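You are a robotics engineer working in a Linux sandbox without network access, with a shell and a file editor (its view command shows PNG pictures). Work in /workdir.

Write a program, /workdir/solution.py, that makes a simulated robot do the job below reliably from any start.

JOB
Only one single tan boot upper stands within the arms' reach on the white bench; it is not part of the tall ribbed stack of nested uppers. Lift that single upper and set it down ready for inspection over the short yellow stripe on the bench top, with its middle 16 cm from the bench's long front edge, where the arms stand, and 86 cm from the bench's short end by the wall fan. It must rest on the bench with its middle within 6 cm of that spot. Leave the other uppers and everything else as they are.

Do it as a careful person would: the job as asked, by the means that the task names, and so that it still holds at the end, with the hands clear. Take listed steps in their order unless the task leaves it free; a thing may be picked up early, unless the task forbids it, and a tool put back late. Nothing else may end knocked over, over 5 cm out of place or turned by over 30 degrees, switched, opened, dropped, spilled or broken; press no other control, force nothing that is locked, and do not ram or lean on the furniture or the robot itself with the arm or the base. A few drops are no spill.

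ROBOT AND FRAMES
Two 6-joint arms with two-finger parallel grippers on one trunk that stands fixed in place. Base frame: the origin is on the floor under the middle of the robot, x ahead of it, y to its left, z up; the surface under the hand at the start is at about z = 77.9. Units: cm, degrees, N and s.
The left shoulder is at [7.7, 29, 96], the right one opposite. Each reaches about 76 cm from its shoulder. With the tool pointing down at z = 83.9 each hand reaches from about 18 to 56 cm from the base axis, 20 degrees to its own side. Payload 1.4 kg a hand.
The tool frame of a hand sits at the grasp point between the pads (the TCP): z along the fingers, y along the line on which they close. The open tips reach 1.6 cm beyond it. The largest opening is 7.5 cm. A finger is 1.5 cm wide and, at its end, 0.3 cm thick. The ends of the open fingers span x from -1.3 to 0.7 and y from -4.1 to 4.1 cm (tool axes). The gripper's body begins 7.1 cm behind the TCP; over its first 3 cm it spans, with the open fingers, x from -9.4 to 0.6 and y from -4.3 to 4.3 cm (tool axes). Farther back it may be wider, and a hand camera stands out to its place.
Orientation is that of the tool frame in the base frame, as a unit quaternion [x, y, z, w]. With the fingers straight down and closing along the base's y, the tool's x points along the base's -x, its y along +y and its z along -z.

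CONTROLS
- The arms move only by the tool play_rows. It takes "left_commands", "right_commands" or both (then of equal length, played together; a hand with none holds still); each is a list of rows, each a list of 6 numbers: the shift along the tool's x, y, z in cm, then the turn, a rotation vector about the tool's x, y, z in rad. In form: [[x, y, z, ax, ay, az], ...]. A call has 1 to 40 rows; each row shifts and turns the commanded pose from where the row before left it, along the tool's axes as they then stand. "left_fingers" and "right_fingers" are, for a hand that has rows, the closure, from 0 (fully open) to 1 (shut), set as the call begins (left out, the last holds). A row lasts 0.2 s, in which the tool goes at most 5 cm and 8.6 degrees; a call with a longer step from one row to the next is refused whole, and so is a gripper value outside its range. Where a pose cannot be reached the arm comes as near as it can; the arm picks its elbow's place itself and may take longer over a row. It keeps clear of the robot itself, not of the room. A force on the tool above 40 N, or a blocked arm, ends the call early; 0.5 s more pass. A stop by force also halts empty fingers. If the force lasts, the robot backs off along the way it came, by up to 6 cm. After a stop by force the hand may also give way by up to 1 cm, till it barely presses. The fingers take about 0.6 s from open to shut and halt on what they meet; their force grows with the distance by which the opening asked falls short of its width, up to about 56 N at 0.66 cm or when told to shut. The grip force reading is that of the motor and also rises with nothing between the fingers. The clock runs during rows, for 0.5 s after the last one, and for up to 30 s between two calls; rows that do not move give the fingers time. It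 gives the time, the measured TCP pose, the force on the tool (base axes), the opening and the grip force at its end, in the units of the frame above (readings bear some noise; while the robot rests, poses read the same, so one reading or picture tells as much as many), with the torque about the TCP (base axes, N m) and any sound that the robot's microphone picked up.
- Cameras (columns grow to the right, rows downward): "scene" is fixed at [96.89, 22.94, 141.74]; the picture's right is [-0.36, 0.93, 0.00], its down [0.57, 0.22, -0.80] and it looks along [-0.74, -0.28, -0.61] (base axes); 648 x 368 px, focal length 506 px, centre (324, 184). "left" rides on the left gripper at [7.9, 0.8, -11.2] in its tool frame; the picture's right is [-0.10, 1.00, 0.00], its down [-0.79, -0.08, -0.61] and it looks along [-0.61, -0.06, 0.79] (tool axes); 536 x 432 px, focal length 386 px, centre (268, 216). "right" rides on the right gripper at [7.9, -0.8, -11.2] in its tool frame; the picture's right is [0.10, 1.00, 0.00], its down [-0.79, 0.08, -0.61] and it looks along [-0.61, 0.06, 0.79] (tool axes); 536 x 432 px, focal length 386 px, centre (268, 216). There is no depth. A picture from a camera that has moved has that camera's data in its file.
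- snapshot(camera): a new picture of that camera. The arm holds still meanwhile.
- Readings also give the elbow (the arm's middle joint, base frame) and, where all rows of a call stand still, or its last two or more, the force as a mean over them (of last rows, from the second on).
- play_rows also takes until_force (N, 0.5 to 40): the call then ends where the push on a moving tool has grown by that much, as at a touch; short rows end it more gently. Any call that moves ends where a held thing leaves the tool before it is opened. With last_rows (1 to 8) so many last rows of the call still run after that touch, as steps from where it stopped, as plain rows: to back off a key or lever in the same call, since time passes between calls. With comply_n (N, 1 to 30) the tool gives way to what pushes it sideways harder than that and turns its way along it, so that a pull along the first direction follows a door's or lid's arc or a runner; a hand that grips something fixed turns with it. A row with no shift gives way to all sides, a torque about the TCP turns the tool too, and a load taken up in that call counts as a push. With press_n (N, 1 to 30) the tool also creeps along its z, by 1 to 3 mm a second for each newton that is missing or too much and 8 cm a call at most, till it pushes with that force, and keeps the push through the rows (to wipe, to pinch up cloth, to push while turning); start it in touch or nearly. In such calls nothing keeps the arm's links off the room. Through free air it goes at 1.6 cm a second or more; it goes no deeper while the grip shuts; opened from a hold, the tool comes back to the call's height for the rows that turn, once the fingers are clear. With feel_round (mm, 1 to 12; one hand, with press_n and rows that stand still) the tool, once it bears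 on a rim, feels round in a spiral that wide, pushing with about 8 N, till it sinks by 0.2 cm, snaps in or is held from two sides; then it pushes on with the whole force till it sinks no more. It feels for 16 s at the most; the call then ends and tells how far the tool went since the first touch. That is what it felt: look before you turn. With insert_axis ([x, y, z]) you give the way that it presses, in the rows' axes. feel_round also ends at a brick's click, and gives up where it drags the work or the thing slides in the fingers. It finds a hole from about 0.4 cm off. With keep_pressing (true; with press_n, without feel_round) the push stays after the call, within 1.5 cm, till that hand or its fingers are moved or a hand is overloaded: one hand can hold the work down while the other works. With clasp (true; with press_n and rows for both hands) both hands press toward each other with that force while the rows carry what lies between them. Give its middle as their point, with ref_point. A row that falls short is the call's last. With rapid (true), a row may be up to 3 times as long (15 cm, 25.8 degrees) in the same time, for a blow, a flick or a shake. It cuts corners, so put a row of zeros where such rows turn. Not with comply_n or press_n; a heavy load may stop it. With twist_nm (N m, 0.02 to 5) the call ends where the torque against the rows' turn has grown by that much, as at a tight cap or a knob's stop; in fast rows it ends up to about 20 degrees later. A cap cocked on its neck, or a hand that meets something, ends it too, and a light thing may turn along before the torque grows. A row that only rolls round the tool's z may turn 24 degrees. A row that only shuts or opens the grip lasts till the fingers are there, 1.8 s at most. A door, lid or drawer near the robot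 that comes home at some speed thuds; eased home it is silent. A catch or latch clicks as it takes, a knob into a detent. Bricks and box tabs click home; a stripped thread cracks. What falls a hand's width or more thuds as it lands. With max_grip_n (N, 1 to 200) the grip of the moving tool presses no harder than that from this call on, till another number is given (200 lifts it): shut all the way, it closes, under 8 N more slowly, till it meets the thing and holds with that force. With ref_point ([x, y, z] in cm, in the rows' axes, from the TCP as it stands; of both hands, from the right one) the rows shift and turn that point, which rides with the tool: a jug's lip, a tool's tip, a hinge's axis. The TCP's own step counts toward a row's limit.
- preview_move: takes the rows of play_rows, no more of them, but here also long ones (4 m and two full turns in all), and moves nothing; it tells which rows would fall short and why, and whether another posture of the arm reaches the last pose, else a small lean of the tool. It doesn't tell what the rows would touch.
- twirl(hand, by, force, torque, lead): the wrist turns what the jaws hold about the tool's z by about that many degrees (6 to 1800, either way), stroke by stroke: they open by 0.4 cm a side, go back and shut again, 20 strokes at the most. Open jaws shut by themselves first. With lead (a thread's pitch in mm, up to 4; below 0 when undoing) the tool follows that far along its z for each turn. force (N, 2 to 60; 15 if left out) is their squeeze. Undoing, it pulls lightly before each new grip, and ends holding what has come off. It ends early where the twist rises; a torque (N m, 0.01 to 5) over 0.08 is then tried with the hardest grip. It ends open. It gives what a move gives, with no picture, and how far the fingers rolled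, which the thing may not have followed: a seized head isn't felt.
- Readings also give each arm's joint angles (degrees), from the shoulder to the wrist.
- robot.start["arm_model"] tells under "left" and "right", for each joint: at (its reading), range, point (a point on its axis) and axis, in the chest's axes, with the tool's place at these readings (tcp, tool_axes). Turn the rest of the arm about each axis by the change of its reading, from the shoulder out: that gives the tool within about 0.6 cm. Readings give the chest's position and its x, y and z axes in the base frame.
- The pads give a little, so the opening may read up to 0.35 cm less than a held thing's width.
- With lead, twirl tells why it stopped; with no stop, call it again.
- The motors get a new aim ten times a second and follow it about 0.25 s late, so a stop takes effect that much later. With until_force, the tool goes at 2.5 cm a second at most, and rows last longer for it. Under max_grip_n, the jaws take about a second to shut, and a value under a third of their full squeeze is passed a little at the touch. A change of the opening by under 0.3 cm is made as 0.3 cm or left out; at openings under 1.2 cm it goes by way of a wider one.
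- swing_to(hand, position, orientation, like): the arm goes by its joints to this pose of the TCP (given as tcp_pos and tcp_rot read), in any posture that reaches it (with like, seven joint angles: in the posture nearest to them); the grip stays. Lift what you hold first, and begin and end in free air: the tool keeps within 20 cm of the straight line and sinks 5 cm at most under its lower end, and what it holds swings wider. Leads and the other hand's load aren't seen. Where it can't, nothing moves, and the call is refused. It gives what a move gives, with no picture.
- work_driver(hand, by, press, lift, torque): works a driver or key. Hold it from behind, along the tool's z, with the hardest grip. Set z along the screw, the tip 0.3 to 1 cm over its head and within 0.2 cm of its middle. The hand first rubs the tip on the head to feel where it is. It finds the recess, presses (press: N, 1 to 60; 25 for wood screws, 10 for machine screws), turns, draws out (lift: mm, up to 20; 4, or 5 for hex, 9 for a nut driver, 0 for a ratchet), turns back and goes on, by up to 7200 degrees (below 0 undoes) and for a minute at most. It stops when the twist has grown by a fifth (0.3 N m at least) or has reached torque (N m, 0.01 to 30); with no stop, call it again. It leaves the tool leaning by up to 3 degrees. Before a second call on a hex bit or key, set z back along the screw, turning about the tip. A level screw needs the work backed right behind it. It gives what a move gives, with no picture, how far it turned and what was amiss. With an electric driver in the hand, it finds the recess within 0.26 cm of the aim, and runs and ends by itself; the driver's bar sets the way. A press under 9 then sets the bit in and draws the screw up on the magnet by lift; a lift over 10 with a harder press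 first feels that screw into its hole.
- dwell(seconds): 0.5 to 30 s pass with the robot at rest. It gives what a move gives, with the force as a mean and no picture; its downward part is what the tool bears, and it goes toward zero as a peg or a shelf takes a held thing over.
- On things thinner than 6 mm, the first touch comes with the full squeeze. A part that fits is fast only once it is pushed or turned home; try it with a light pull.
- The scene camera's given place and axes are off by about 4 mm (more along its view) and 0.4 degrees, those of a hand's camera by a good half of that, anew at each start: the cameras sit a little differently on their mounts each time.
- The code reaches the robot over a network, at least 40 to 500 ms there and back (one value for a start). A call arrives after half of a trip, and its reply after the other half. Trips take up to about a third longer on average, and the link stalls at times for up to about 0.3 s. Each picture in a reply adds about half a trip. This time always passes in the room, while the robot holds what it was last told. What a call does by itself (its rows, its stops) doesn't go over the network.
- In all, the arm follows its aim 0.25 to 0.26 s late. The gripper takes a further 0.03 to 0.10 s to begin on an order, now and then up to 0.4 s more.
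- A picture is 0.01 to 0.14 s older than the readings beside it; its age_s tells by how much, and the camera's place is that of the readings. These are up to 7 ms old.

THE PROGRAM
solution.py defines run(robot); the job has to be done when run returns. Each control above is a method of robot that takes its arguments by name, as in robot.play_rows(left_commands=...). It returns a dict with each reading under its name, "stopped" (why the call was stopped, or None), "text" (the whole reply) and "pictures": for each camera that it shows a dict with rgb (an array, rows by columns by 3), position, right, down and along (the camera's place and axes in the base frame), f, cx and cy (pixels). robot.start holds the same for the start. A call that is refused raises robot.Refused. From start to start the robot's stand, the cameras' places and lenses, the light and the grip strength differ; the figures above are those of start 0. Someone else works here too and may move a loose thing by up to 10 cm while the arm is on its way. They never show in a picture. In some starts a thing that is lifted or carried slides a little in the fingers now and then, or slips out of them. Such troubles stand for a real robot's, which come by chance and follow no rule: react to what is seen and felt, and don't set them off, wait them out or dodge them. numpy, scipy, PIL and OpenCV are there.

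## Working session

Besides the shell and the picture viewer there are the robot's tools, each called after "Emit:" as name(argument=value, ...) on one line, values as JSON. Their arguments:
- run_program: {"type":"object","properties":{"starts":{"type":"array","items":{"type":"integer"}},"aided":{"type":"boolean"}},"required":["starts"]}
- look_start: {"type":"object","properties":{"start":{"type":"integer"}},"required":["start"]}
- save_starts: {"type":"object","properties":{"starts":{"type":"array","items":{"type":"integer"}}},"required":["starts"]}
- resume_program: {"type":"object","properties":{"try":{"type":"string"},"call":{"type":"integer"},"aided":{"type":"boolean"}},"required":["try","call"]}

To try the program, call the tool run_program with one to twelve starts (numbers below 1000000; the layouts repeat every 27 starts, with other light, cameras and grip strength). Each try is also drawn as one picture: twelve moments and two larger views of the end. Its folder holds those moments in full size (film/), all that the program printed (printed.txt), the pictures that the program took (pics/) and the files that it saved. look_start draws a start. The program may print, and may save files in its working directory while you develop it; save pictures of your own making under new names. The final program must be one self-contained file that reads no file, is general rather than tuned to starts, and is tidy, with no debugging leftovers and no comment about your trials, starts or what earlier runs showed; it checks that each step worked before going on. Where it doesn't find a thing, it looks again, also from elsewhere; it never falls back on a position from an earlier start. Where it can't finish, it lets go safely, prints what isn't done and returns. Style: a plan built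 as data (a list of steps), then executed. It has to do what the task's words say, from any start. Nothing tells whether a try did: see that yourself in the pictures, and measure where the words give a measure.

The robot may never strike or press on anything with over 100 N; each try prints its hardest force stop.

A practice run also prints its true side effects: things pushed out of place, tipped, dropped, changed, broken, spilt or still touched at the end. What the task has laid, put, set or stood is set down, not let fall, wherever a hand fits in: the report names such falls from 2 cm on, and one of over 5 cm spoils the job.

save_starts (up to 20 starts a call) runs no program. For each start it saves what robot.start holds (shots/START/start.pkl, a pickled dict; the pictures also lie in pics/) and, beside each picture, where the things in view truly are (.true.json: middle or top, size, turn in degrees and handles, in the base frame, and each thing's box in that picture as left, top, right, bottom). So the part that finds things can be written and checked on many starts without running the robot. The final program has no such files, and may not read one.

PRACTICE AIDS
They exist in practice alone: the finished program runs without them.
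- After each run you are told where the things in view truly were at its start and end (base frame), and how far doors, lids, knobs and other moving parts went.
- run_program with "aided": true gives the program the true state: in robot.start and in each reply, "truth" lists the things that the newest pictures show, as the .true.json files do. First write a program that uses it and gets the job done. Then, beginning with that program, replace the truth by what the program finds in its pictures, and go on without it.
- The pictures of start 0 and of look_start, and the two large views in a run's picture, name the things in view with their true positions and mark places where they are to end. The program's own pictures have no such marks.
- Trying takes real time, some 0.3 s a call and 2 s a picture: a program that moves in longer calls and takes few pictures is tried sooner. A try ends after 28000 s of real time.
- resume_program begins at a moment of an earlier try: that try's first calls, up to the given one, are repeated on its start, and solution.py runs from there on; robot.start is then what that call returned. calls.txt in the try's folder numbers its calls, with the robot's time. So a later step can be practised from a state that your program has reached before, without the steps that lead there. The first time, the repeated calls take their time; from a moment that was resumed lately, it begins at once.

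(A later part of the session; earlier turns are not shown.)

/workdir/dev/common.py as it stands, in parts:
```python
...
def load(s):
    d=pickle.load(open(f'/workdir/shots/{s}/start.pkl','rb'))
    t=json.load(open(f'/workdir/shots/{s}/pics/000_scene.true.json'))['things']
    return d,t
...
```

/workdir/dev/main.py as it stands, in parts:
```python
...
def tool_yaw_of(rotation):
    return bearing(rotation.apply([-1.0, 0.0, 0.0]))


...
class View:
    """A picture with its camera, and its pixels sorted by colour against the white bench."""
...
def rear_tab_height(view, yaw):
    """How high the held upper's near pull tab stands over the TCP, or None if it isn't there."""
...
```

View /workdir/dev/m.png

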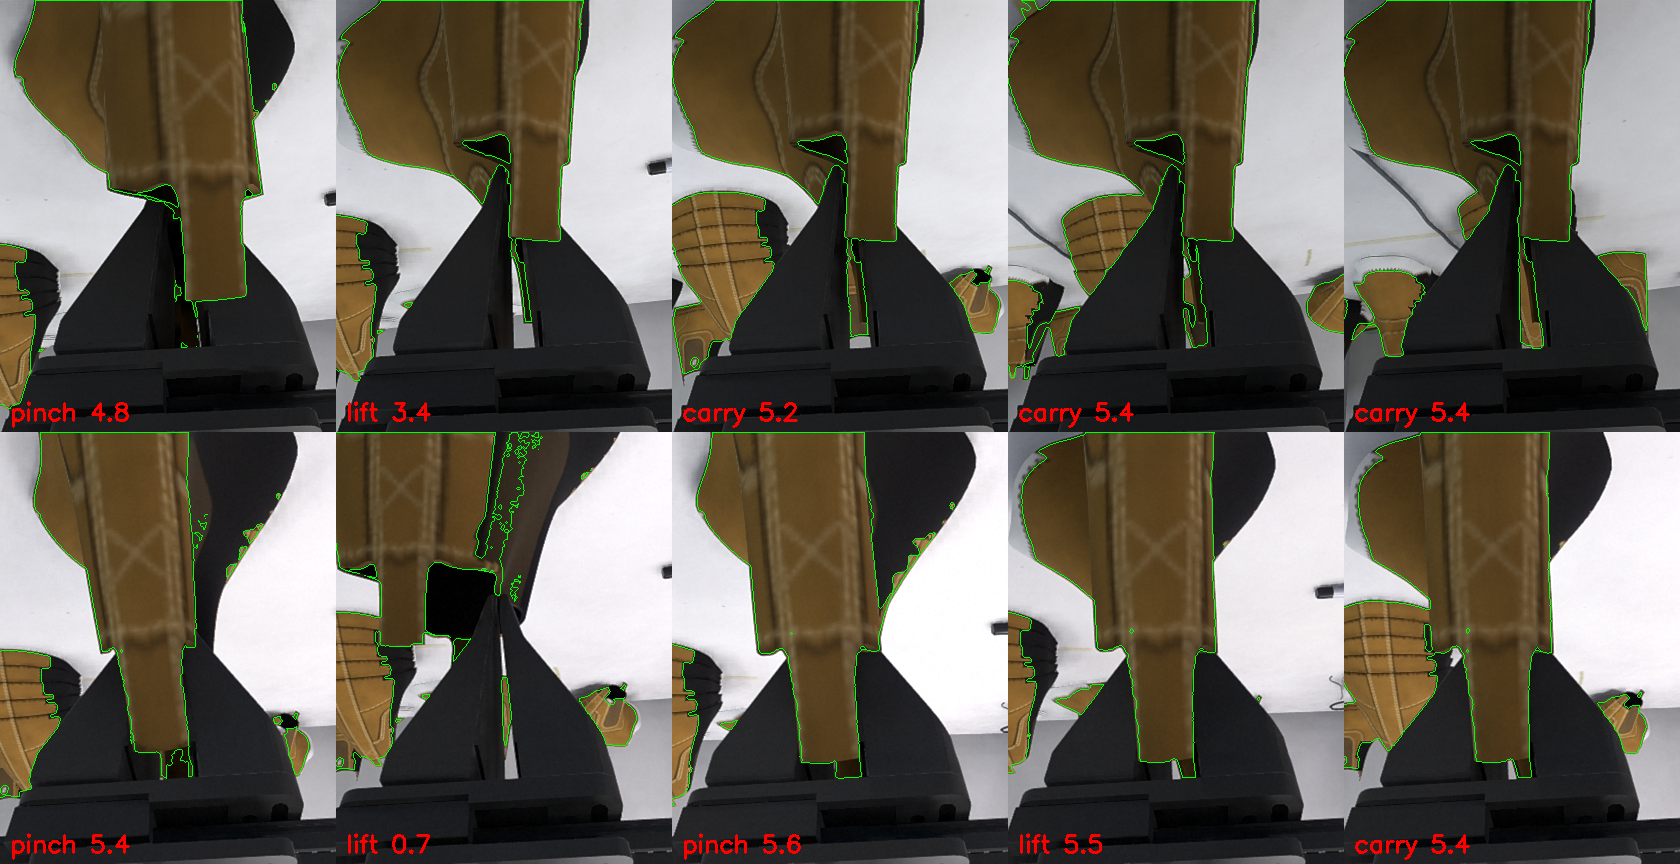

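```bash
cd /workdir && cat -n dev/main.py
```

```text
     1	"""Lift the single boot upper and set it down over the short yellow stripe.
     2	
     3	The upper is located by fitting its outline to the pictures, pinched at the collar,
     4	carried clear of the bench and set down on the stripe, 16 cm from the front edge.
     5	Lengths are in cm, angles in degrees, places in the base frame.
     6	"""
     7	from collections import namedtuple
     8	
     9	import cv2
    10	import numpy as np
    11	from scipy.optimize import minimize
    12	from scipy.spatial.transform import Rotation
    13	
    14	# The job and the robot.
    15	FROM_FRONT_EDGE = 16.0
    16	PLACE_TOLERANCE = 3.0
    17	NOMINAL_BENCH_Z = 77.9
    18	REACH = 65.0                  # from the base axis
    19	SIDE_SIGN = {"left": 1, "right": -1}
    20	ARM_FOOT = np.array([6.0, 30.0])          # left arm; the right one is its mirror image
    21	REST = np.array([24.0, 32.0, 102.0])
    22	TRAIL = 0.7                   # joint friction leaves a rise or descent about this short
    23	MAX_LAG = 2.2                 # in free air the hand rests nearer than this to its command
    24	# What the open gripper covers in the left hand's picture (pixels).
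    25	GRIPPER_OUTLINE = np.array([
    26	    (0, 322), (120, 213), (158, 167), (176, 167), (184, 200), (182, 380), (268, 380), (268, 335),
    27	    (378, 326), (358, 185), (362, 146), (380, 146), (416, 186), (536, 282), (536, 432), (0, 432)])
    28	
    29	# The upper's leather as level ellipses: x, y, z, half length, half width.
    30	# The origin is on the bench under its middle, with x toward the toe.
    31	SECTIONS = np.array([
    32	    (0.35, 0.1, 0.1, 10.0, 7.6),      # hem
    33	    (1.95, 0.6, 0.35, 6.55, 9.0),     # flare of the hem
    34	    (8.1, -0.3, 1.4, 6.0, 5.25),      # toe
    35	    (0.65, -0.05, 4.5, 9.5, 6.1),     # instep
    36	    (-2.7, 0.4, 11.2, 5.3, 3.65),     # ankle
    37	    (-1.2, 0.65, 14.9, 2.8, 2.5),     # collar, front
    38	    (-4.3, 0.6, 14.8, 1.9, 2.3),      # collar, rear
    39	    (-6.3, 0.6, 14.5, 0.1, 0.65),     # rear pull tab
    40	    (-5.9, 0.6, 17.5, 0.1, 0.65),
    41	    (1.0, 0.5, 14.5, 0.1, 0.6),       # front pull tab
    42	    (1.15, 0.35, 17.15, 0.1, 0.55)])
    43	CONVEX_PARTS = [[0, 1, 3], [2, 3], [3, 4], [4, 5, 6], [7, 8], [9, 10]]
    44	MIDDLE_HEIGHT = 6.6
    45	PINCH_POINT = np.array([-1.6, 0.55, 12.5])
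    46	REAR_TAB_BEHIND_PINCH = 4.6
    47	
    48	# Handling.
    49	LOOK_HEIGHT = 24.0            # of the TCP over the bench, well above the pull tabs
    50	TOOL_LEAN = 25.0              # leaning outward lets the arm reach across at collar height
    51	STANDOFF = 8.2
    52	GRIP_N = 25.0
    53	LIFT = 4.6
    54	TOE_UP = 4.0                  # keeps the hanging upper level
    55	MAX_SLIDE = 1.8
    56	MAX_ATTEMPTS = 8
    57	
    58	
    59	class Setback(Exception):
    60	    """A step did not have the effect that it was to have."""
    61	
    62	
    63	# ---------------------------------------------------------------- geometry
    64	
    65	def heading(yaw):
    66	    return np.array([np.cos(np.radians(yaw)), np.sin(np.radians(yaw))])
    67	
    68	
    69	def bearing(vector):
    70	    return np.degrees(np.arctan2(vector[1], vector[0]))
    71	
    72	
    73	def wrap(angle):
    74	    return (angle + 180.0) % 360.0 - 180.0
    75	
    76	
    77	def yaw_matrix(yaw):
    78	    c, s = heading(yaw)
    79	    return np.array([[c, -s, 0.0], [s, c, 0.0], [0.0, 0.0, 1.0]])
    80	
    81	
    82	def apart(a, b):
    83	    """Distance between two places as seen from above."""
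    84	    return float(np.linalg.norm(a[:2] - b[:2]))
    85	
    86	
    87	def tool_rotation(yaw, lean):
    88	    """Fingers down, with their tips leaning toward the heading and closing across it."""
    89	    return Rotation.from_euler("ZY", [yaw, 180.0 - lean], degrees=True)
    90	
    91	
    92	def tool_yaw_of(rotation):
    93	    return bearing(rotation.apply([-1.0, 0.0, 0.0]))
    94	
    95	
    96	def section_points():
    97	    angle = np.linspace(0.0, 2.0 * np.pi, 16, endpoint=False)
    98	    x, y, z, a, b = SECTIONS.T[:, :, None]
    99	    return np.stack([x + a * np.cos(angle), y + b * np.sin(angle), z + 0.0 * angle], axis=-1)
   100	
   101	
   102	SECTION_POINTS = section_points()
   103	
   104	
   105	# ---------------------------------------------------------------- seeing
   106	
   107	# place: on the bench under the middle; tilt: the camera's error about the base's x and y;
   108	# match: how well the outlines agree; seen: the share of the upper that the picture shows.
   109	Upper = namedtuple("Upper", "place yaw tilt match seen")
   110	Spot = namedtuple("Spot", "place yaw")
   111	
   112	
   113	def grow(mask, pixels):
   114	    size = 2 * int(pixels) + 1
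   115	    return cv2.dilate(mask.astype(np.uint8), np.ones((size, size), np.uint8)) > 0
   116	
   117	
   118	def patches(mask, least):
   119	    """The connected patches of a mask with at least so many pixels, largest first."""
   120	    _, labels, stats, _ = cv2.connectedComponentsWithStats(mask.astype(np.uint8))
   121	    areas = stats[1:, cv2.CC_STAT_AREA]
   122	    return [labels == i + 1 for i in np.argsort(-areas) if areas[i] >= least]
   123	
   124	
   125	class View:
   126	    """A picture with its camera, and its pixels sorted by colour against the white bench."""
   127	
   128	    def __init__(self, camera, picture, tcp=None):
   129	        self.position = np.array(picture["position"], float)
   130	        self.axes = np.array([picture["right"], picture["down"], picture["along"]], float).T
   131	        self.focal = picture["f"]
   132	        self.centre = np.array([picture["cx"], picture["cy"]]) - 0.5
   133	        self.on_hand = tcp is not None
   134	        self.pivot = tcp if self.on_hand else self.position
   135	
   136	        image = cv2.GaussianBlur(np.asarray(picture["rgb"], np.float32), (0, 0), 0.8)
   137	        whiteness = image.min(axis=2)
   138	        white = np.median(image[whiteness >= 0.8 * np.percentile(whiteness, 97)], axis=0)
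   139	        r, g, b = cv2.split(image / np.maximum(white, 1.0))
   140	        self.tan = (b < 0.62 * r) & (g > 0.5 * r) & (g < 0.9 * r) & (r > 0.1) & (g < 0.64)
   141	        self.yellow = (r > 0.7) & (g > 0.62) & (g < 1.02 * r) & ((r + g) / 2 - b > 0.06)
   142	        self.bright = (r > 0.58) & (g > 0.58)
   143	        dark = (r < 0.42) & (b < 1.3 * r + 0.04)
   144	
   145	        # +1 speaks for the upper, -1 against it. Dark is its lining unless it may be the robot.
   146	        self.evidence = np.where(dark, float(self.on_hand), -1.0).astype(np.float32)
   147	        if self.on_hand:
   148	            gripper = cv2.fillPoly(np.zeros(dark.shape, np.uint8), [GRIPPER_OUTLINE], 1)
   149	            self.evidence[gripper[:, ::SIDE_SIGN[camera]] > 0] = 0.0
   150	        self.evidence[self.tan] = 1.0
   151	
   152	    def project(self, points, tilt=(0.0, 0.0)):
   153	        correction = cv2.Rodrigues(np.radians([tilt[0], tilt[1], 0.0]))[0]
   154	        local = ((points - self.pivot) @ correction + self.pivot - self.position) @ self.axes
   155	        return local[..., :2] / np.maximum(local[..., 2:], 1.0) * self.focal + self.centre
   156	
   157	    def ray(self, pixel):
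   158	        return self.axes @ np.append((np.asarray(pixel) - self.centre) / self.focal, 1.0)
   159	
   160	    def outline(self, pose, border=0):
   161	        """Mask of the upper at pose (x, y, z, yaw, two tilts), on a canvas with that border."""
   162	        points = SECTION_POINTS @ yaw_matrix(pose[3]).T + pose[:3]
   163	        pixels = ((self.project(points, pose[4:]) + border) * 16).astype(np.int32)
   164	        mask = np.zeros(np.add(self.tan.shape, 2 * border), np.uint8)
   165	        for part in CONVEX_PARTS:
   166	            cv2.fillConvexPoly(mask, cv2.convexHull(pixels[part].reshape(-1, 2)), 1, shift=4)
   167	        return mask
   168	
   169	
   170	def fit_outline(view, start, expected, spread, area, effort):
   171	    """Move the outline onto the leather, straying from the expected pose by about spread."""
   172	    def cost(pose):
   173	        mask = view.outline(pose)
   174	        support = cv2.mean(view.evidence, mask)[0] * cv2.countNonZero(mask)
   175	        return 0.002 * np.sum(((pose - expected) / spread) ** 2) - support / area
   176	
   177	    steps = np.diag(np.minimum(spread, [1.5, 1.5, 0.7, 12.0, 2.5, 2.5]))
   178	    options = {"initial_simplex": np.vstack([start, start + steps]), "maxfev": effort}
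   179	    return minimize(cost, start, method="Nelder-Mead", options=options)
   180	
   181	
   182	def judge(view, pose):
   183	    """The upper at that pose, with how well the picture bears it out."""
   184	    mask = view.outline(pose) > 0
   185	    leather = view.evidence > 0
   186	    around = grow(mask, 2.5 * view.focal / np.linalg.norm(pose[:3] - view.position)) & ~mask
   187	    hits = np.sum(mask & leather)
   188	    misses = np.sum(mask & (view.evidence < 0)) + np.sum(around & leather)
   189	    match = hits / max(hits + misses, 1) if np.sum(mask & view.tan) > 0.1 * hits else 0.0
   190	    seen = hits / max(cv2.countNonZero(view.outline(pose, border=300)), 1)
   191	    return Upper(pose[:3], wrap(pose[3]), pose[4:], match, seen)
   192	
   193	
   194	def detect_upper(view, bench_z):
   195	    """The upper that stands alone within reach, or None if the picture shows none."""
   196	    tilt = 3.0 if view.on_hand else 0.02
   197	    spread = np.array([15.0, 15.0, 1.0 if view.on_hand else 0.3, 1e4, tilt, tilt])
   198	    found = []
   199	    for patch in patches(view.tan, 400)[:6]:
   200	        rows, columns = np.nonzero(patch)
   201	        ray = view.ray([columns.mean(), rows.mean()])
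   202	        if ray[2] > -0.1:
   203	            continue
   204	        x, y, _ = view.position + ray * (bench_z + MIDDLE_HEIGHT - view.position[2]) / ray[2]
   205	        if np.hypot(x, y) > REACH + 3.0 or x < 15.0:
   206	            continue
   207	        starts = [np.array([x, y, bench_z, yaw, 0.0, 0.0]) for yaw in range(0, 360, 45)]
   208	        area = max(cv2.countNonZero(view.outline(starts[0])), len(rows))
   209	        for keep, effort in ((3, 120), (1, 300), (1, 300)):
   210	            fits = [fit_outline(view, start, [x, y, bench_z, 0.0, 0.0, 0.0], spread, area, effort)
   211	                    for start in starts]
   212	            starts = [fit.x for fit in sorted(fits, key=lambda fit: fit.fun)[:keep]]
   213	        upper = judge(view, starts[0])
   214	        if upper.match > 0.72 and upper.seen > 0.2 and np.hypot(*upper.place[:2]) < REACH:
   215	            found.append(upper)
   216	    return best_sighting(found)
   217	
   218	
   219	def best_sighting(uppers):
   220	    return max(filter(None, uppers), key=lambda u: u.match + 0.3 * u.seen, default=None)
   221	
   222	
   223	def track_upper(view, upper):
   224	    """Refine a known pose of the upper in a close view that shows only part of it."""
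   225	    pose = expected = np.array([*upper.place, upper.yaw, *upper.tilt])
   226	    spread = np.array([1.5, 1.5, 0.25, 4.0, 1.5, 1.5])
   227	    area = max(cv2.countNonZero(view.outline(pose)), 1000)
   228	    for _ in range(2):
   229	        pose = fit_outline(view, pose, expected, spread, area, 200).x
   230	    return judge(view, pose)
   231	
   232	
   233	def front_edge(bench, grid, known, inward_yaw):
   234	    """The bench's front edge in a view from above, as (inward normal, offset), or None."""
   235	    tops = patches(bench, 2000)
   236	    if not tops:
   237	        return None
   238	    first = np.any(tops, axis=0).argmax(axis=0)
   239	    columns = np.nonzero((first > 2) & known[first - 3, np.arange(len(first))])[0]
   240	    points = grid[first[columns], columns, :2]
   241	    on_edge = points[:0]
   242	    for yaw in inward_yaw + np.arange(-12.0, 12.1, 1.0):
   243	        offsets = points @ heading(yaw)
   244	        for offset in offsets[::4]:
   245	            near = points[np.abs(offsets - offset) < 0.5]
   246	            if len(near) > len(on_edge):
   247	                on_edge = near
   248	    if len(on_edge) < 60:
   249	        return None
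   250	    middle = on_edge.mean(axis=0)
   251	    normal = np.linalg.svd(on_edge - middle, full_matrices=False)[2][1]
   252	    normal = normal * np.sign(normal[0])
   253	    return normal, middle @ normal
   254	
   255	
   256	def detect_spot(view, bench_z):
   257	    """The place on the short yellow stripe at the asked distance from the edge, or None."""
   258	    x, y = np.meshgrid(np.arange(10.0, 75.0, 0.25), np.arange(-55.0, 55.0, 0.25), indexing="ij")
   259	    grid = np.stack([x, y, np.full_like(x, bench_z)], axis=-1)
   260	    pixels = view.project(grid).astype(np.float32)
   261	    yellow, bright, known = (
   262	        cv2.remap(mask.astype(np.uint8), pixels, None, cv2.INTER_NEAREST) > 0
   263	        for mask in (view.yellow, view.bright, np.ones_like(view.bright)))
   264	    for patch in patches(yellow, 80):
   265	        points = grid[patch][:, :2]
   266	        middle = points.mean(axis=0)
   267	        axes = np.linalg.svd(points - middle, full_matrices=False)[2]
   268	        length, width = np.ptp(points @ axes.T, axis=0)
   269	        on_bench = bright[grow(patch, 5) & ~patch].mean() > 0.8
   270	        if not (on_bench and 6.0 < length < 25.0 and width < 3.5 and abs(axes[0, 0]) > 0.7):
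   271	            continue
   272	        edge = front_edge(bright, grid, known, bearing(axes[0] * np.sign(axes[0, 0])))
   273	        if edge is None:
   274	            continue
   275	        normal, offset = edge
   276	        shift = FROM_FRONT_EDGE - (middle @ normal - offset)
   277	        if abs(shift) < 7.0:
   278	            return Spot(middle + shift * normal, bearing(normal))
   279	    return None
   280	
   281	
   282	def rear_tab_height(view, yaw):
   283	    """How high the held upper's near pull tab stands over the TCP, or None if it isn't there."""
   284	    column = int(view.centre[0])
   285	    strip = view.tan[:, column - 60:column + 60]
   286	    for patch in patches(strip, 2000):
   287	        rows = np.nonzero(patch.sum(axis=1) > 12)[0]
   288	        if len(rows) and rows[0] < 40:
   289	            ray = view.ray([column, rows[-1]])
   290	            ahead = (view.pivot - view.position)[:2] @ heading(yaw) - REAR_TAB_BEHIND_PINCH
   291	            return view.position[2] + ray[2] * ahead / (ray[:2] @ heading(yaw)) - view.pivot[2]
   292	    return None
   293	
   294	
   295	# ---------------------------------------------------------------- moving
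   296	
   297	class Hand:
   298	    """One arm: its latest readings and the pose that it was last told to take."""
   299	
   300	    def __init__(self, robot, side):
   301	        self.robot = robot
   302	        self.side = side
   303	        self.foot = ARM_FOOT * [1, SIDE_SIGN[side]]
< truncated lines 305-328 >
...move with at most stride cm in a row."""
   328	        start, shift = self.aim_rotation, position - self.aim
   329	        turn = (start.inv() * rotation).as_rotvec()
   330	        needed = max(np.linalg.norm(shift) / stride, np.degrees(np.linalg.norm(turn)) / 5.0)
   331	        count = int(np.clip(np.ceil(needed), 1, 40))
   332	        rows = []
   333	        for i in range(count):
   334	            axes = start * Rotation.from_rotvec(turn * i / count)
   335	            rows.append((np.append(axes.inv().apply(shift), turn) / count).tolist())
   336	        fell_short = f"{self.side} hand out of reach" in self.play(rows)["text"]
   337	        self.aim, self.aim_rotation = position, rotation
   338	        if free_air and (fell_short or np.linalg.norm(position - self.position) > MAX_LAG):
   339	            self.reset_aim()
   340	
   341	    def go(self, position, rotation, stride=2.5, within=None):
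   342	        """Go to a pose; with within, make up for the soft joints till it is that near."""
   343	        self.glide(position, rotation, stride)
   344	        if within is None:
   345	            return
   346	        for _ in range(2):
   347	            if within < np.linalg.norm(position - self.position) < 3.5:
   348	                self.glide(self.aim + 0.8 * (position - self.position), rotation, stride)
   349	        if np.linalg.norm(position - self.position) > within + 1.2:
   350	            raise Setback("the hand did not get to where it was sent")
   351	
   352	    def grip(self, closure):
   353	        self.play([[0.0] * 6] * 3, **{f"{self.side}_fingers": closure}, max_grip_n=GRIP_N)
   354	
   355	    def rise(self, z):
   356	        """Go up to at least that height, a little toward the arm's foot to stay in reach."""
   357	        if self.position[2] < z - 2.5:
   358	            inward = self.foot - self.position[:2]
   359	            distance = np.linalg.norm(inward)
   360	            place = self.position[:2] + inward * np.interp(distance, [25, 50], [0, 5]) / distance
   361	            self.go(np.append(place, z - 1.0), self.aim_rotation)
   362	
   363	    def lookout(self, place, bench_z):
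   364	        """The pose from which an upper at that place is seen whole between the fingers."""
   365	        outward = place[:2] - self.foot
   366	        distance, yaw = np.linalg.norm(outward), bearing(outward)
   367	        radius = np.interp(distance, [24.0, 52.0], [16.0, 37.0])
   368	        lean = np.interp(distance, [24.0, 52.0], [1.0, 15.0])
   369	        position = np.append(self.foot + radius * heading(yaw), bench_z + LOOK_HEIGHT)
   370	        return position, tool_rotation(yaw, lean)
   371	
   372	    def rest(self):
   373	        self.go(REST * [1, SIDE_SIGN[self.side], 1], tool_rotation(0.0, 5.0), within=3.0)
   374	
   375	
   376	# ---------------------------------------------------------------- the job
   377	
   378	class Job:
   379	    """What is known so far, and the actions that the plan is made of."""
   380	
   381	    def __init__(self, robot):
   382	        self.robot = robot
   383	        self.hands = {side: Hand(robot, side) for side in SIDE_SIGN}
   384	        self.hand = None
   385	        self.bench_z = NOMINAL_BENCH_Z
   386	        self.upper = None
   387	        self.spot = None
   388	        self.tool_yaw = 0.0
   389	        self.pinched_at = None    # the hand's aim when the fingers shut; None while they are open
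   390	        self.standing_z = None    # the TCP's height as read then
   391	        self.tab_height = None
   392	        self.slide = 0.0          # how far the upper has sunk in the fingers
   393	
   394	    def look(self, camera):
   395	        picture = self.robot.snapshot(camera=camera)["pictures"][camera]
   396	        return View(camera, picture, self.hands[camera].position if camera in self.hands else None)
   397	
   398	    def viewpoints(self, hands):
   399	        """Yield sets of views: from here first, then with the hands at other places."""
   400	        yield [self.look("scene")] + [self.look(hand.side) for hand in hands]
   401	        for hand in hands:
   402	            hand.rise(self.bench_z + LOOK_HEIGHT)
   403	            hand.rest()
   404	        for hand in hands:
   405	            for yaw, distance in ((-10, 34), (-45, 34), (-50, 48), (-10, 48), (25, 38)):
   406	                place = hand.foot + distance * heading(yaw * SIDE_SIGN[hand.side])
   407	                hand.go(*hand.lookout(place, self.bench_z))
   408	                yield [self.look("scene"), self.look(hand.side)]
   409	            hand.rest()
   410	
   411	    def search_upper(self, hands):
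   412	        for views in self.viewpoints(hands):
   413	            upper = best_sighting(detect_upper(view, self.bench_z) for view in views)
   414	            if upper:
   415	                return upper
   416	        raise Setback("no single upper is seen standing within reach")
   417	
   418	    def pinch_pose(self, standoff=0.0):
   419	        rotation = tool_rotation(self.tool_yaw, TOOL_LEAN)
   420	        point = self.upper.place + yaw_matrix(self.upper.yaw) @ PINCH_POINT
   421	        return point - rotation.apply([0.0, 0.0, standoff]), rotation
   422	
   423	    def placing_pose(self):
   424	        """The TCP's place and yaw with the upper on the spot, along the stripe if in reach."""
   425	        outward = self.spot.place - self.hand.foot
   426	        freedom = np.interp(np.linalg.norm(outward), [48.0, 56.0], [50.0, 15.0])
   427	        yaw = bearing(outward) + np.clip(wrap(self.spot.yaw - bearing(outward)), -freedom, freedom)
   428	        offset = yaw_matrix(self.upper.yaw + yaw - self.tool_yaw) @ PINCH_POINT
   429	        return self.spot.place + offset[:2], yaw
   430	
   431	    def confirm_upper(self, allowed):
   432	        upper = track_upper(self.look(self.hand.side), self.upper)
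   433	        if upper.match < 0.8 or apart(upper.place, self.upper.place) > allowed:
   434	            raise Setback("the upper is not where it was seen")
   435	        return upper
   436	
   437	    def confirm_hold(self):
   438	        if self.hand.opening < 0.12:
   439	            raise Setback("the fingers are empty")
   440	        height = rear_tab_height(self.look(self.hand.side), tool_yaw_of(self.hand.rotation))
   441	        if height is None:
   442	            raise Setback("the collar is not seen in the fingers")
   443	        if self.tab_height is None:
   444	            self.tab_height = height
   445	        self.slide = float(np.clip(self.tab_height - height, 0.0, 3.0))
   446	        if abs(self.tab_height - height) > MAX_SLIDE:
   447	            raise Setback("the upper has slid in the fingers")
   448	
   449	    def choose_hand(self):
   450	        self.upper = self.search_upper(list(self.hands.values()))
   451	        working, idle = ("left", "right") if self.upper.place[1] >= 0 else ("right", "left")
   452	        self.hands[idle].rise(self.bench_z + LOOK_HEIGHT)
   453	        self.hands[idle].rest()
   454	        self.hand = self.hands[working]
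   455	
   456	    def survey_upper(self):
   457	        """Measure the upper with the hand camera, following it if it isn't well in view."""
   458	        self.hand.rise(self.bench_z + LOOK_HEIGHT)
   459	        for _ in range(4):
   460	            expected = self.upper.place
   461	            self.hand.go(*self.hand.lookout(expected, self.bench_z))
   462	            upper = detect_upper(self.look(self.hand.side), self.bench_z)
   463	            if upper and upper.match > 0.85 and upper.seen > 0.75:
   464	                self.upper = upper
   465	                if apart(upper.place, expected) < 4.0:
   466	                    self.bench_z = upper.place[2]
   467	                    return
   468	            else:
   469	                self.upper = self.search_upper([self.hand])
   470	        raise Setback("the hand camera gets no clear view of the standing upper")
   471	
   472	    def find_spot(self):
   473	        if self.spot:
   474	            return
   475	        for views in self.viewpoints([self.hand]):
   476	            for view in views:
   477	                self.spot = detect_spot(view, self.bench_z)
   478	                if self.spot:
   479	                    return
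   480	        raise Setback("the yellow stripe and the front edge are not seen")
   481	
   482	    def line_up(self):
   483	        facing_away = abs(wrap(self.upper.yaw - bearing(self.upper.place[:2] - self.hand.foot))) < 90
   484	        self.tool_yaw = self.upper.yaw if facing_away else wrap(self.upper.yaw + 180.0)
   485	        for _ in range(3):
   486	            self.hand.go(*self.pinch_pose(STANDOFF), stride=2.0, within=0.7)
   487	            self.upper = self.confirm_upper(allowed=2.5)
   488	            if apart(self.hand.position, self.pinch_pose(STANDOFF)[0]) < 1.0:
   489	                return
   490	        raise Setback("the hand does not come to rest over the collar")
   491	
   492	    def straddle(self):
   493	        self.hand.go(*self.pinch_pose(), stride=1.2, within=0.7)
   494	        self.confirm_upper(allowed=1.8)
   495	
   496	    def pinch(self):
   497	        self.pinched_at, self.standing_z = self.hand.aim, self.hand.position[2]
   498	        self.tab_height, self.slide = None, 0.0
   499	        self.hand.grip(1.0)
   500	        if self.hand.opening > 3.0:
   501	            raise Setback("the fingers did not shut on the collar")
   502	        self.confirm_hold()
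   503	
   504	    def hold_over(self, place, yaw, height, stride):
   505	        position = np.append(place, self.pinched_at[2] + height + self.slide)
   506	        self.hand.go(position, tool_rotation(yaw, TOOL_LEAN + TOE_UP), stride, within=1.8)
   507	        self.confirm_hold()
   508	
   509	    def lift(self):
   510	        self.hold_over(self.pinched_at[:2], self.tool_yaw, LIFT + TRAIL, stride=1.0)
   511	
   512	    def carry(self):
   513	        start = self.pinched_at[:2]
   514	        end, yaw = self.placing_pose()
   515	        legs = int(apart(start, end) // 9.0) + 1
   516	        for share in np.arange(1, legs + 1) / legs:
   517	            self.hold_over(start + share * (end - start),
   518	                           self.tool_yaw + share * wrap(yaw - self.tool_yaw), LIFT, stride=1.5)
   519	        self.upper = self.upper._replace(place=np.append(self.spot.place, self.bench_z))
   520	
   521	    def set_down(self):
   522	        """Lower the hand to the height at which the upper stood on the bench."""
   523	        rotation = tool_rotation(tool_yaw_of(self.hand.aim_rotation), TOOL_LEAN + TOE_UP / 2)
   524	        z = self.pinched_at[2] + self.slide - TRAIL
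   525	        for _ in range(4):
   526	            self.hand.glide(np.append(self.hand.aim[:2], z), rotation, stride=0.7, free_air=False)
   527	            if self.hand.position[2] < self.standing_z + self.slide + 1.3:
   528	                return
   529	            z -= TRAIL
   530	        raise Setback("the upper did not come down to the bench")
   531	
   532	    def let_go(self):
   533	        self.hand.grip(0.0)
   534	        if self.hand.opening < 6.0:
   535	            raise Setback("the fingers did not open")
   536	        self.pinched_at = None
   537	
   538	    def withdraw(self):
   539	        """Draw the open fingers back along their length till they are above the pull tabs."""
   540	        back = self.hand.aim_rotation.apply([0.0, 0.0, -1.0])
   541	        climb = self.bench_z + LOOK_HEIGHT - 2.5 - self.hand.aim[2]
   542	        if climb > 0:
   543	            self.hand.go(self.hand.aim + back * climb / back[2], self.hand.aim_rotation,
   544	                         stride=1.5, within=2.0)
   545	
   546	    def check_place(self):
   547	        self.survey_upper()
   548	        miss = apart(self.upper.place, self.spot.place)
   549	        if miss > PLACE_TOLERANCE:
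   550	            raise Setback(f"the upper stands {miss:.1f} cm from the spot")
   551	
   552	    def stand_clear(self):
   553	        self.hand.rest()
   554	        upper = detect_upper(self.look("scene"), self.bench_z)
   555	        if upper and upper.seen > 0.6 and apart(upper.place, self.spot.place) > 1.5 * PLACE_TOLERANCE:
   556	            self.upper = upper
   557	            raise Setback("the upper has not stayed on the spot")
   558	
   559	    def back_off(self):
   560	        """Put down what is held and get the fingers clear of it."""
   561	        if self.hand is None:
   562	            return
   563	        actions = [self.withdraw]
   564	        if self.pinched_at is not None:
   565	            actions.insert(0, self.let_go)
   566	            if self.hand.opening >= 0.12:
   567	                actions.insert(0, self.set_down)
   568	        for action in actions:
   569	            try:
   570	                action()
   571	            except Setback as setback:
   572	                print(f"While backing off: {setback}.")
   573	
   574	
   575	# After a setback the hand backs off and the plan goes on from the step named by retry_from.
   576	Step = namedtuple("Step", "name action retry_from")
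   577	PLAN = [
   578	    Step("choose a hand", Job.choose_hand, "choose a hand"),
   579	    Step("measure the upper", Job.survey_upper, "measure the upper"),
   580	    Step("find the spot", Job.find_spot, "measure the upper"),
   581	    Step("line up over the collar", Job.line_up, "measure the upper"),
   582	    Step("straddle the collar", Job.straddle, "measure the upper"),
   583	    Step("pinch the collar", Job.pinch, "measure the upper"),
   584	    Step("lift the upper", Job.lift, "measure the upper"),
   585	    Step("carry it over the spot", Job.carry, "measure the upper"),
   586	    Step("set it down", Job.set_down, "measure the upper"),
   587	    Step("let go", Job.let_go, "check its place"),
   588	    Step("withdraw the fingers", Job.withdraw, "check its place"),
   589	    Step("check its place", Job.check_place, "measure the upper"),
   590	    Step("stand clear", Job.stand_clear, "check its place"),
   591	]
   592	
   593	
   594	def run(robot):
   595	    job = Job(robot)
   596	    names = [step.name for step in PLAN]
   597	    index, attempts = 0, 1
   598	    while index < len(PLAN):
   599	        step = PLAN[index]
   600	        try:
   601	            step.action(job)
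   602	            index += 1
   603	        except Setback as setback:
   604	            print(f"Could not {step.name}: {setback}.")
   605	            job.back_off()
   606	            if attempts == MAX_ATTEMPTS:
   607	                print("Giving up. Not done: " + ", ".join(names[index:]) + ".")
   608	                return
   609	            index, attempts = names.index(step.retry_from), attempts + 1
   610	    print(f"Done: the upper stands {apart(job.upper.place, job.spot.place):.1f} cm from the spot.")
```

```bash
cd /workdir && cat dev/harness.py dev/faults.py dev/mk.py dev/kin.py
```

```text
# ======================= test harness =======================
import pickle as _pk, inspect as _insp, sys as _sys
_real_run = run
class _Proxy:
    def __init__(s, robot):
        s.r=robot; s.Refused=robot.Refused; s.start=robot.start; s.last=robot.start; s.out=open('notes.txt','w'); s.u=None; s.hook=None; s.log=[]
        s.truth(robot.start)
        a=[x for x in robot.start.get('truth',[]) if x['name'].startswith('front')]
        s.goal=np.array(a[0]['top'])+yaw_matrix(a[0]['yaw']+90)@[0,6,0] if a else np.zeros(3)
        s.byaw=a[0]['yaw']+90 if a else 0
    def truth(s,r):
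        u=[x for x in r.get('truth',[]) if x['name'].startswith('single boot upper from the front')]
        if u: s.u=u[0]
    def where(s):
        n=[f.function for f in _insp.stack(0)]
        i=n.index('run') if 'run' in n else 3
        return n[i-1]
    def play_rows(s,**k):
        w=s.where()
        if s.hook:
            r=s.hook(w,k)
            if r is not None: s.last=r; return r
        r=s.r.play_rows(**k); s.last=r; s.truth(r); side='left' if 'left_commands' in k else 'right'
        t='' if s.u is None else f"mid {np.round(s.u['centre']-s.goal,1)} low {np.round(np.array(s.u['corners'])[:,2]-s.goal[2],1)}"
        print(w,side,r['time'],r[side+'_tcp_pos'],r[side+'_gripper_width'],r[side+'_gripper_force'],r['stopped'],t,[v for kk,v in r.items() if 'reach' in kk or 'sound' in kk or 'hear' in kk],file=s.out,flush=True)
        return r
    def snapshot(s,**k):
        r=s.r.snapshot(**k); s.truth(r); s.log.append((s.where(),{**s.last,**r})); return r
def run(robot):
    p=_Proxy(robot)
    if '_prepare' in globals(): _prepare(p)
    try: _real_run(p)
    finally:
        _pk.dump(p.log,open('log.pkl','wb'))
        if p.u: print('TRUE miss',np.round(p.u['centre']-p.goal,1))

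_jobs=[]
_init=Job.__init__
def _spy(self,robot): _init(self,robot); _jobs.append(self)
Job.__init__=_spy
def _shove(p,shift,turn):
    """moves the upper behind the program's back and puts the arm back"""
    main=_jobs[0];h0=main.hands['left']
    j=Job(p.r);j.hand=h=j.hands['left'];h.position,h.rotation,h.aim,h.aim_rotation=h0.position,h0.rotation,h0.aim,h0.aim_rotation
    j.upper=main.upper;j.bench_z=main.bench_z
    j.withdraw();j.survey_upper();j.line_up();j.straddle();j.pinch();j.lift()
    yaw=j.tool_yaw+turn
    j.hold_over(j.upper.place[:2]+shift+(yaw_matrix(yaw)@PINCH_POINT)[:2],yaw,LIFT,1.5);j.set_down();j.let_go();j.withdraw()
    back=h0.aim_rotation.apply([0,0,-1.]);k=max(0,(j.bench_z+21.5-h0.aim[2])/back[2])
    h.go(h0.aim+back*k,h0.aim_rotation)
    if k>0:h.go(h0.aim,h0.aim_rotation,1.2)
def _prepare(p):
    key=round(p.start['left_tcp_pos'][0]*100+p.start['right_tcp_pos'][1]*100)
    mode=MODES[min(MODES,key=lambda k:abs(k-key))];print('MODE',mode);n=[0]
    if mode[0]=='blind':
        real=p.snapshot
        def snap(**k):
            r=real(**k)
            if k['camera']=='scene' or n[0]<mode[1]:
                n[0]+=k['camera']!='scene'
                pic=r['pictures'][k['camera']];pic['rgb']=np.full_like(pic['rgb'],40)
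            return r
        p.snapshot=snap;return
    def hook(w,k):
        if w!=mode[1]: return
        n[0]+=1
        if n[0]!=mode[2]: return
        if mode[0]=='move': _shove(p,np.array(mode[3],float),mode[4]);return
        rows=k['left_commands']
        if mode[0]=='slip':
            m=max(1,len(rows)//2)
            p.r.play_rows(left_commands=rows[:m]);p.r.play_rows(left_commands=rows[m:] or [[0]*6],left_fingers=0.2)
            return p.r.play_rows(left_commands=[[0]*6]*3,left_fingers=1)
        if mode[0]=='slide':
            p.r.play_rows(left_commands=[[0]*6]*2,left_fingers=0.2)
            d=_jobs[0].hand.aim_rotation.inv().apply([0,0,mode[3]]).tolist()
            p.r.play_rows(left_commands=[d+[0,0,0]]);p.r.play_rows(left_commands=[[0]*6]*3,left_fingers=1)
            rows=[[a-b/len(rows) for a,b in zip(x,d+[0,0,0])] for x in rows]
            return p.r.play_rows(left_commands=rows)
    p.hook=hook
import pickle,sys
modes=eval(sys.argv[1]);M={}
for s,m in modes.items():
    d=pickle.load(open(f'/workdir/shots/{s}/start.pkl','rb'));k=round(d['left_tcp_pos'][0]*100+d['right_tcp_pos'][1]*100)
    assert all(abs(k-x)>4 for x in M),s
    M[k]=m
open('/workdir/solution.py','w').write(''.join(open('/workdir/dev/'+f).read() for f in('main.py','harness.py','faults.py'))+f'MODES={M}\n')
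from common import *
from scipy.spatial.transform import Rotation as Ro
from scipy.optimize import least_squares
d,t=load(0)
def fk(q,side='left'):
    m=d['arm_model'][side]
    R=np.eye(3);p=np.zeros(3)
    for i in range(7):
        a=np.array(m['axis'][i]);c=np.array(m['point'][i])
        Ri=Ro.from_rotvec(a*np.radians(q[i]-m['at'][i])).as_matrix()
        p=p+R@(c-Ri@c);R=R@Ri
    return R@np.array(m['tcp'])+p+[0,0,96],R@np.array(m['tool_axes']).T
def ik(P,R,side='left'):
    m=d['arm_model'][side];idx=[0,1,3,4,5,6];rg=np.array(m['range'])[idx]
    def f(x):
        q=np.zeros(7);q[idx]=x;p,r=fk(q,side)
        return np.r_[p-P,30*Ro.from_matrix(r@R.T).as_rotvec()]
    s=least_squares(f,np.array(m['at'])[idx],bounds=(rg[:,0],rg[:,1]))
    return np.round(s.x),round(np.linalg.norm(s.fun),2)
D=np.diag([-1.,1,-1])
def ori(yaw,pitch):return (Ro.from_euler('z',yaw,degrees=True)*Ro.from_euler('y',-pitch,degrees=True)).as_matrix()@D
if __name__=='__main__':
  for P in [(33,22),(38,22),(44,22),(50,22),(38,0),(38,-8),(44,-8),(26,22)]:
    for z in [92,98,104,108,112]:
        print(P,z,[ik(np.array([*P,z]),ori(0,p)) for p in (0,15)])
```

```bash
cd /workdir && sed -n 295,340p dev/main.py; ls; ls -t tries 2>/dev/null | head -15; cat dev/common.py dev/mont.py
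```

```text
# ---------------------------------------------------------------- moving

class Hand:
    """One arm: its latest readings and the pose that it was last told to take."""

    def __init__(self, robot, side):
        self.robot = robot
        self.side = side
        self.foot = ARM_FOOT * [1, SIDE_SIGN[side]]
        self.read(robot.start)
        self.reset_aim()

    def read(self, reply):
        self.position = np.array(reply[f"{self.side}_tcp_pos"], float)
        self.rotation = Rotation.from_quat(reply[f"{self.side}_tcp_rot"])
        self.opening = reply[f"{self.side}_gripper_width"]

    def reset_aim(self):
        self.aim, self.aim_rotation = self.position, self.rotation

    def play(self, rows, **options):
        try:
            reply = self.robot.play_rows(**{f"{self.side}_commands": rows}, **options)
        except self.robot.Refused as refusal:
            raise Setback(f"the move was refused: {refusal}") from refusal
        self.read(reply)
        if reply["stopped"]:
            self.reset_aim()
            raise Setback(f"the move was stopped: {reply['stopped']}")
        return reply

    def glide(self, position, rotation, stride, free_air=True):
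        """Command a straight, even move with at most stride cm in a row."""
        start, shift = self.aim_rotation, position - self.aim
        turn = (start.inv() * rotation).as_rotvec()
        needed = max(np.linalg.norm(shift) / stride, np.degrees(np.linalg.norm(turn)) / 5.0)
        count = int(np.clip(np.ceil(needed), 1, 40))
        rows = []
        for i in range(count):
            axes = start * Rotation.from_rotvec(turn * i / count)
            rows.append((np.append(axes.inv().apply(shift), turn) / count).tolist())
        fell_short = f"{self.side} hand out of reach" in self.play(rows)["text"]
        self.aim, self.aim_rotation = position, rotation
        if free_air and (fell_short or np.linalg.norm(position - self.position) > MAX_LAG):
            self.reset_aim()

dev
pics
runs
shots
solution.py
start0
import json,pickle,numpy as np,cv2
from PIL import Image, ImageDraw
def load(s):
    d=pickle.load(open(f'/workdir/shots/{s}/start.pkl','rb'))
    t=json.load(open(f'/workdir/shots/{s}/pics/000_scene.true.json'))['things']
    return d,t
def bench(t):
    a=[x for x in t if x['name'].startswith('front')][0]
    th=np.radians(a['yaw']+90)
    R=np.array([[np.cos(th),-np.sin(th),0],[np.sin(th),np.cos(th),0],[0,0,1]])
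    o=np.array(a['top'])+R@np.array([0,6,0])
    return o,R   # origin at the goal
def proj(c,P):
    d=np.asarray(P,float)-c['position']
    z=d@c['along']
    return np.stack([c['cx']+c['f']*(d@c['right'])/z,c['cy']+c['f']*(d@c['down'])/z],-1)
def ray(c,u,v):
    r=np.asarray(c['along'])+(u-c['cx'])/c['f']*np.asarray(c['right'])+(v-c['cy'])/c['f']*np.asarray(c['down'])
    return r/np.linalg.norm(r)
import sys,glob
from PIL import Image,ImageDraw
def mont(files,out,n=4,sc=1.):
    ims=[Image.open(f).convert('RGB') for f in files]
    for im,f in zip(ims,files): ImageDraw.Draw(im).text((5,5),f[-34:],fill=(255,0,0))
    w=max(i.size[0] for i in ims);h=max(i.size[1] for i in ims)
    S=Image.new('RGB',(w*min(n,len(ims)),h*((len(ims)+n-1)//n)))
    for i,im in enumerate(ims): S.paste(im,((i%n)*w,(i//n)*h))
    S.resize((int(S.size[0]*sc),int(S.size[1]*sc)),Image.LANCZOS).save(out)
if __name__=='__main__': mont(sys.argv[3:],'/workdir/dev/m.png',int(sys.argv[1]),float(sys.argv[2]))
```

View /workdir/start0/pics/000_scene.png

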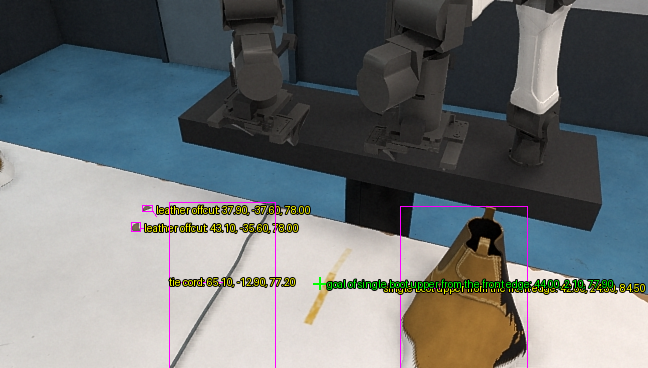

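```bash
cd /workdir && ls runs | tail -40; ls runs/$(ls -t runs | head -1); find runs -name log.pkl | wc -l
```

```text
002_start1
004_start0
005_start0
006_start1
006_start11
006_start13
006_start16
006_start2
006_start20
006_start22
006_start23
006_start3
006_start6
006_start8
006_start9
007_start12
007_start16
007_start22
007_start38
007_start4
007_start5
008_start16
008_start38
008_start4
008_start5
009_start0
009_start1
009_start10
009_start11
009_start12
009_start2
009_start3
009_start6
009_start7
009_start9
calls.txt
film
film.png
log.pkl
notes.txt
pics
printed.txt
solution.py
33
```

```bash
cd /workdir/dev && cat > tab.py <<'E'
import sys,glob,pickle,numpy as np,cv2
import main as M
from scipy.spatial.transform import Rotation
ims=[]
for f in sorted(glob.glob(sys.argv[1])):
    L=pickle.load(open(f,'rb'));out=[]
    for w,r in L:
        if w in('pinch','lift','carry'):
            side=[k for k in r['pictures'] if k!='scene'][0]
            v=M.View(side,r['pictures'][side],np.array(r[side+'_tcp_pos']))
            h=M.rear_tab_height(v,M.tool_yaw_of(Rotation.from_quat(r[side+'_tcp_rot'])))
            out.append(w[0]+(':None' if h is None else f':{h:.1f}'))
            if w!='carry':
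                im=np.array(r['pictures'][side]['rgb']).copy();cv2.putText(im,f.split('/')[-2]+out[-1],(5,420),0,0.9,(255,0,0),2);ims.append(im)
    print(f.split('/')[-2],' '.join(out))
ims=ims[:24]
while len(ims)%6: ims.append(ims[0]*0)
S=np.vstack([np.hstack(ims[i:i+6]) for i in range(0,len(ims),6)])
cv2.imwrite('m.png',cv2.resize(S,None,fx=.55,fy=.55,interpolation=cv2.INTER_AREA)[...,::-1])
E
python3 tab.py '../runs/009*/log.pkl'
```

```text
009_start0 p:4.7 l:4.3 c:4.1 p:4.8 l:4.5 c:4.3
009_start1 p:5.0 l:4.7 c:4.7 c:4.7
009_start10 p:4.9 l:4.6 c:4.4 c:4.4 c:4.4
009_start11 p:5.5 l:5.0 c:4.8 c:4.8
009_start12 p:5.3 l:4.9 c:4.8 c:4.8 c:4.8 c:4.7
009_start2 p:4.8 l:3.4 c:5.2 c:5.4 c:5.4
009_start3 p:5.4 l:0.7 p:5.6 l:5.5 c:5.4 c:5.4 c:5.4
009_start6 p:4.9 l:4.5 c:4.4 c:4.4 c:4.3 c:4.4
009_start7 p:5.6 l:5.5 c:5.4 c:5.4 c:5.4
009_start9 p:5.4 l:5.1 c:5.1 c:5.7 c:5.0
```

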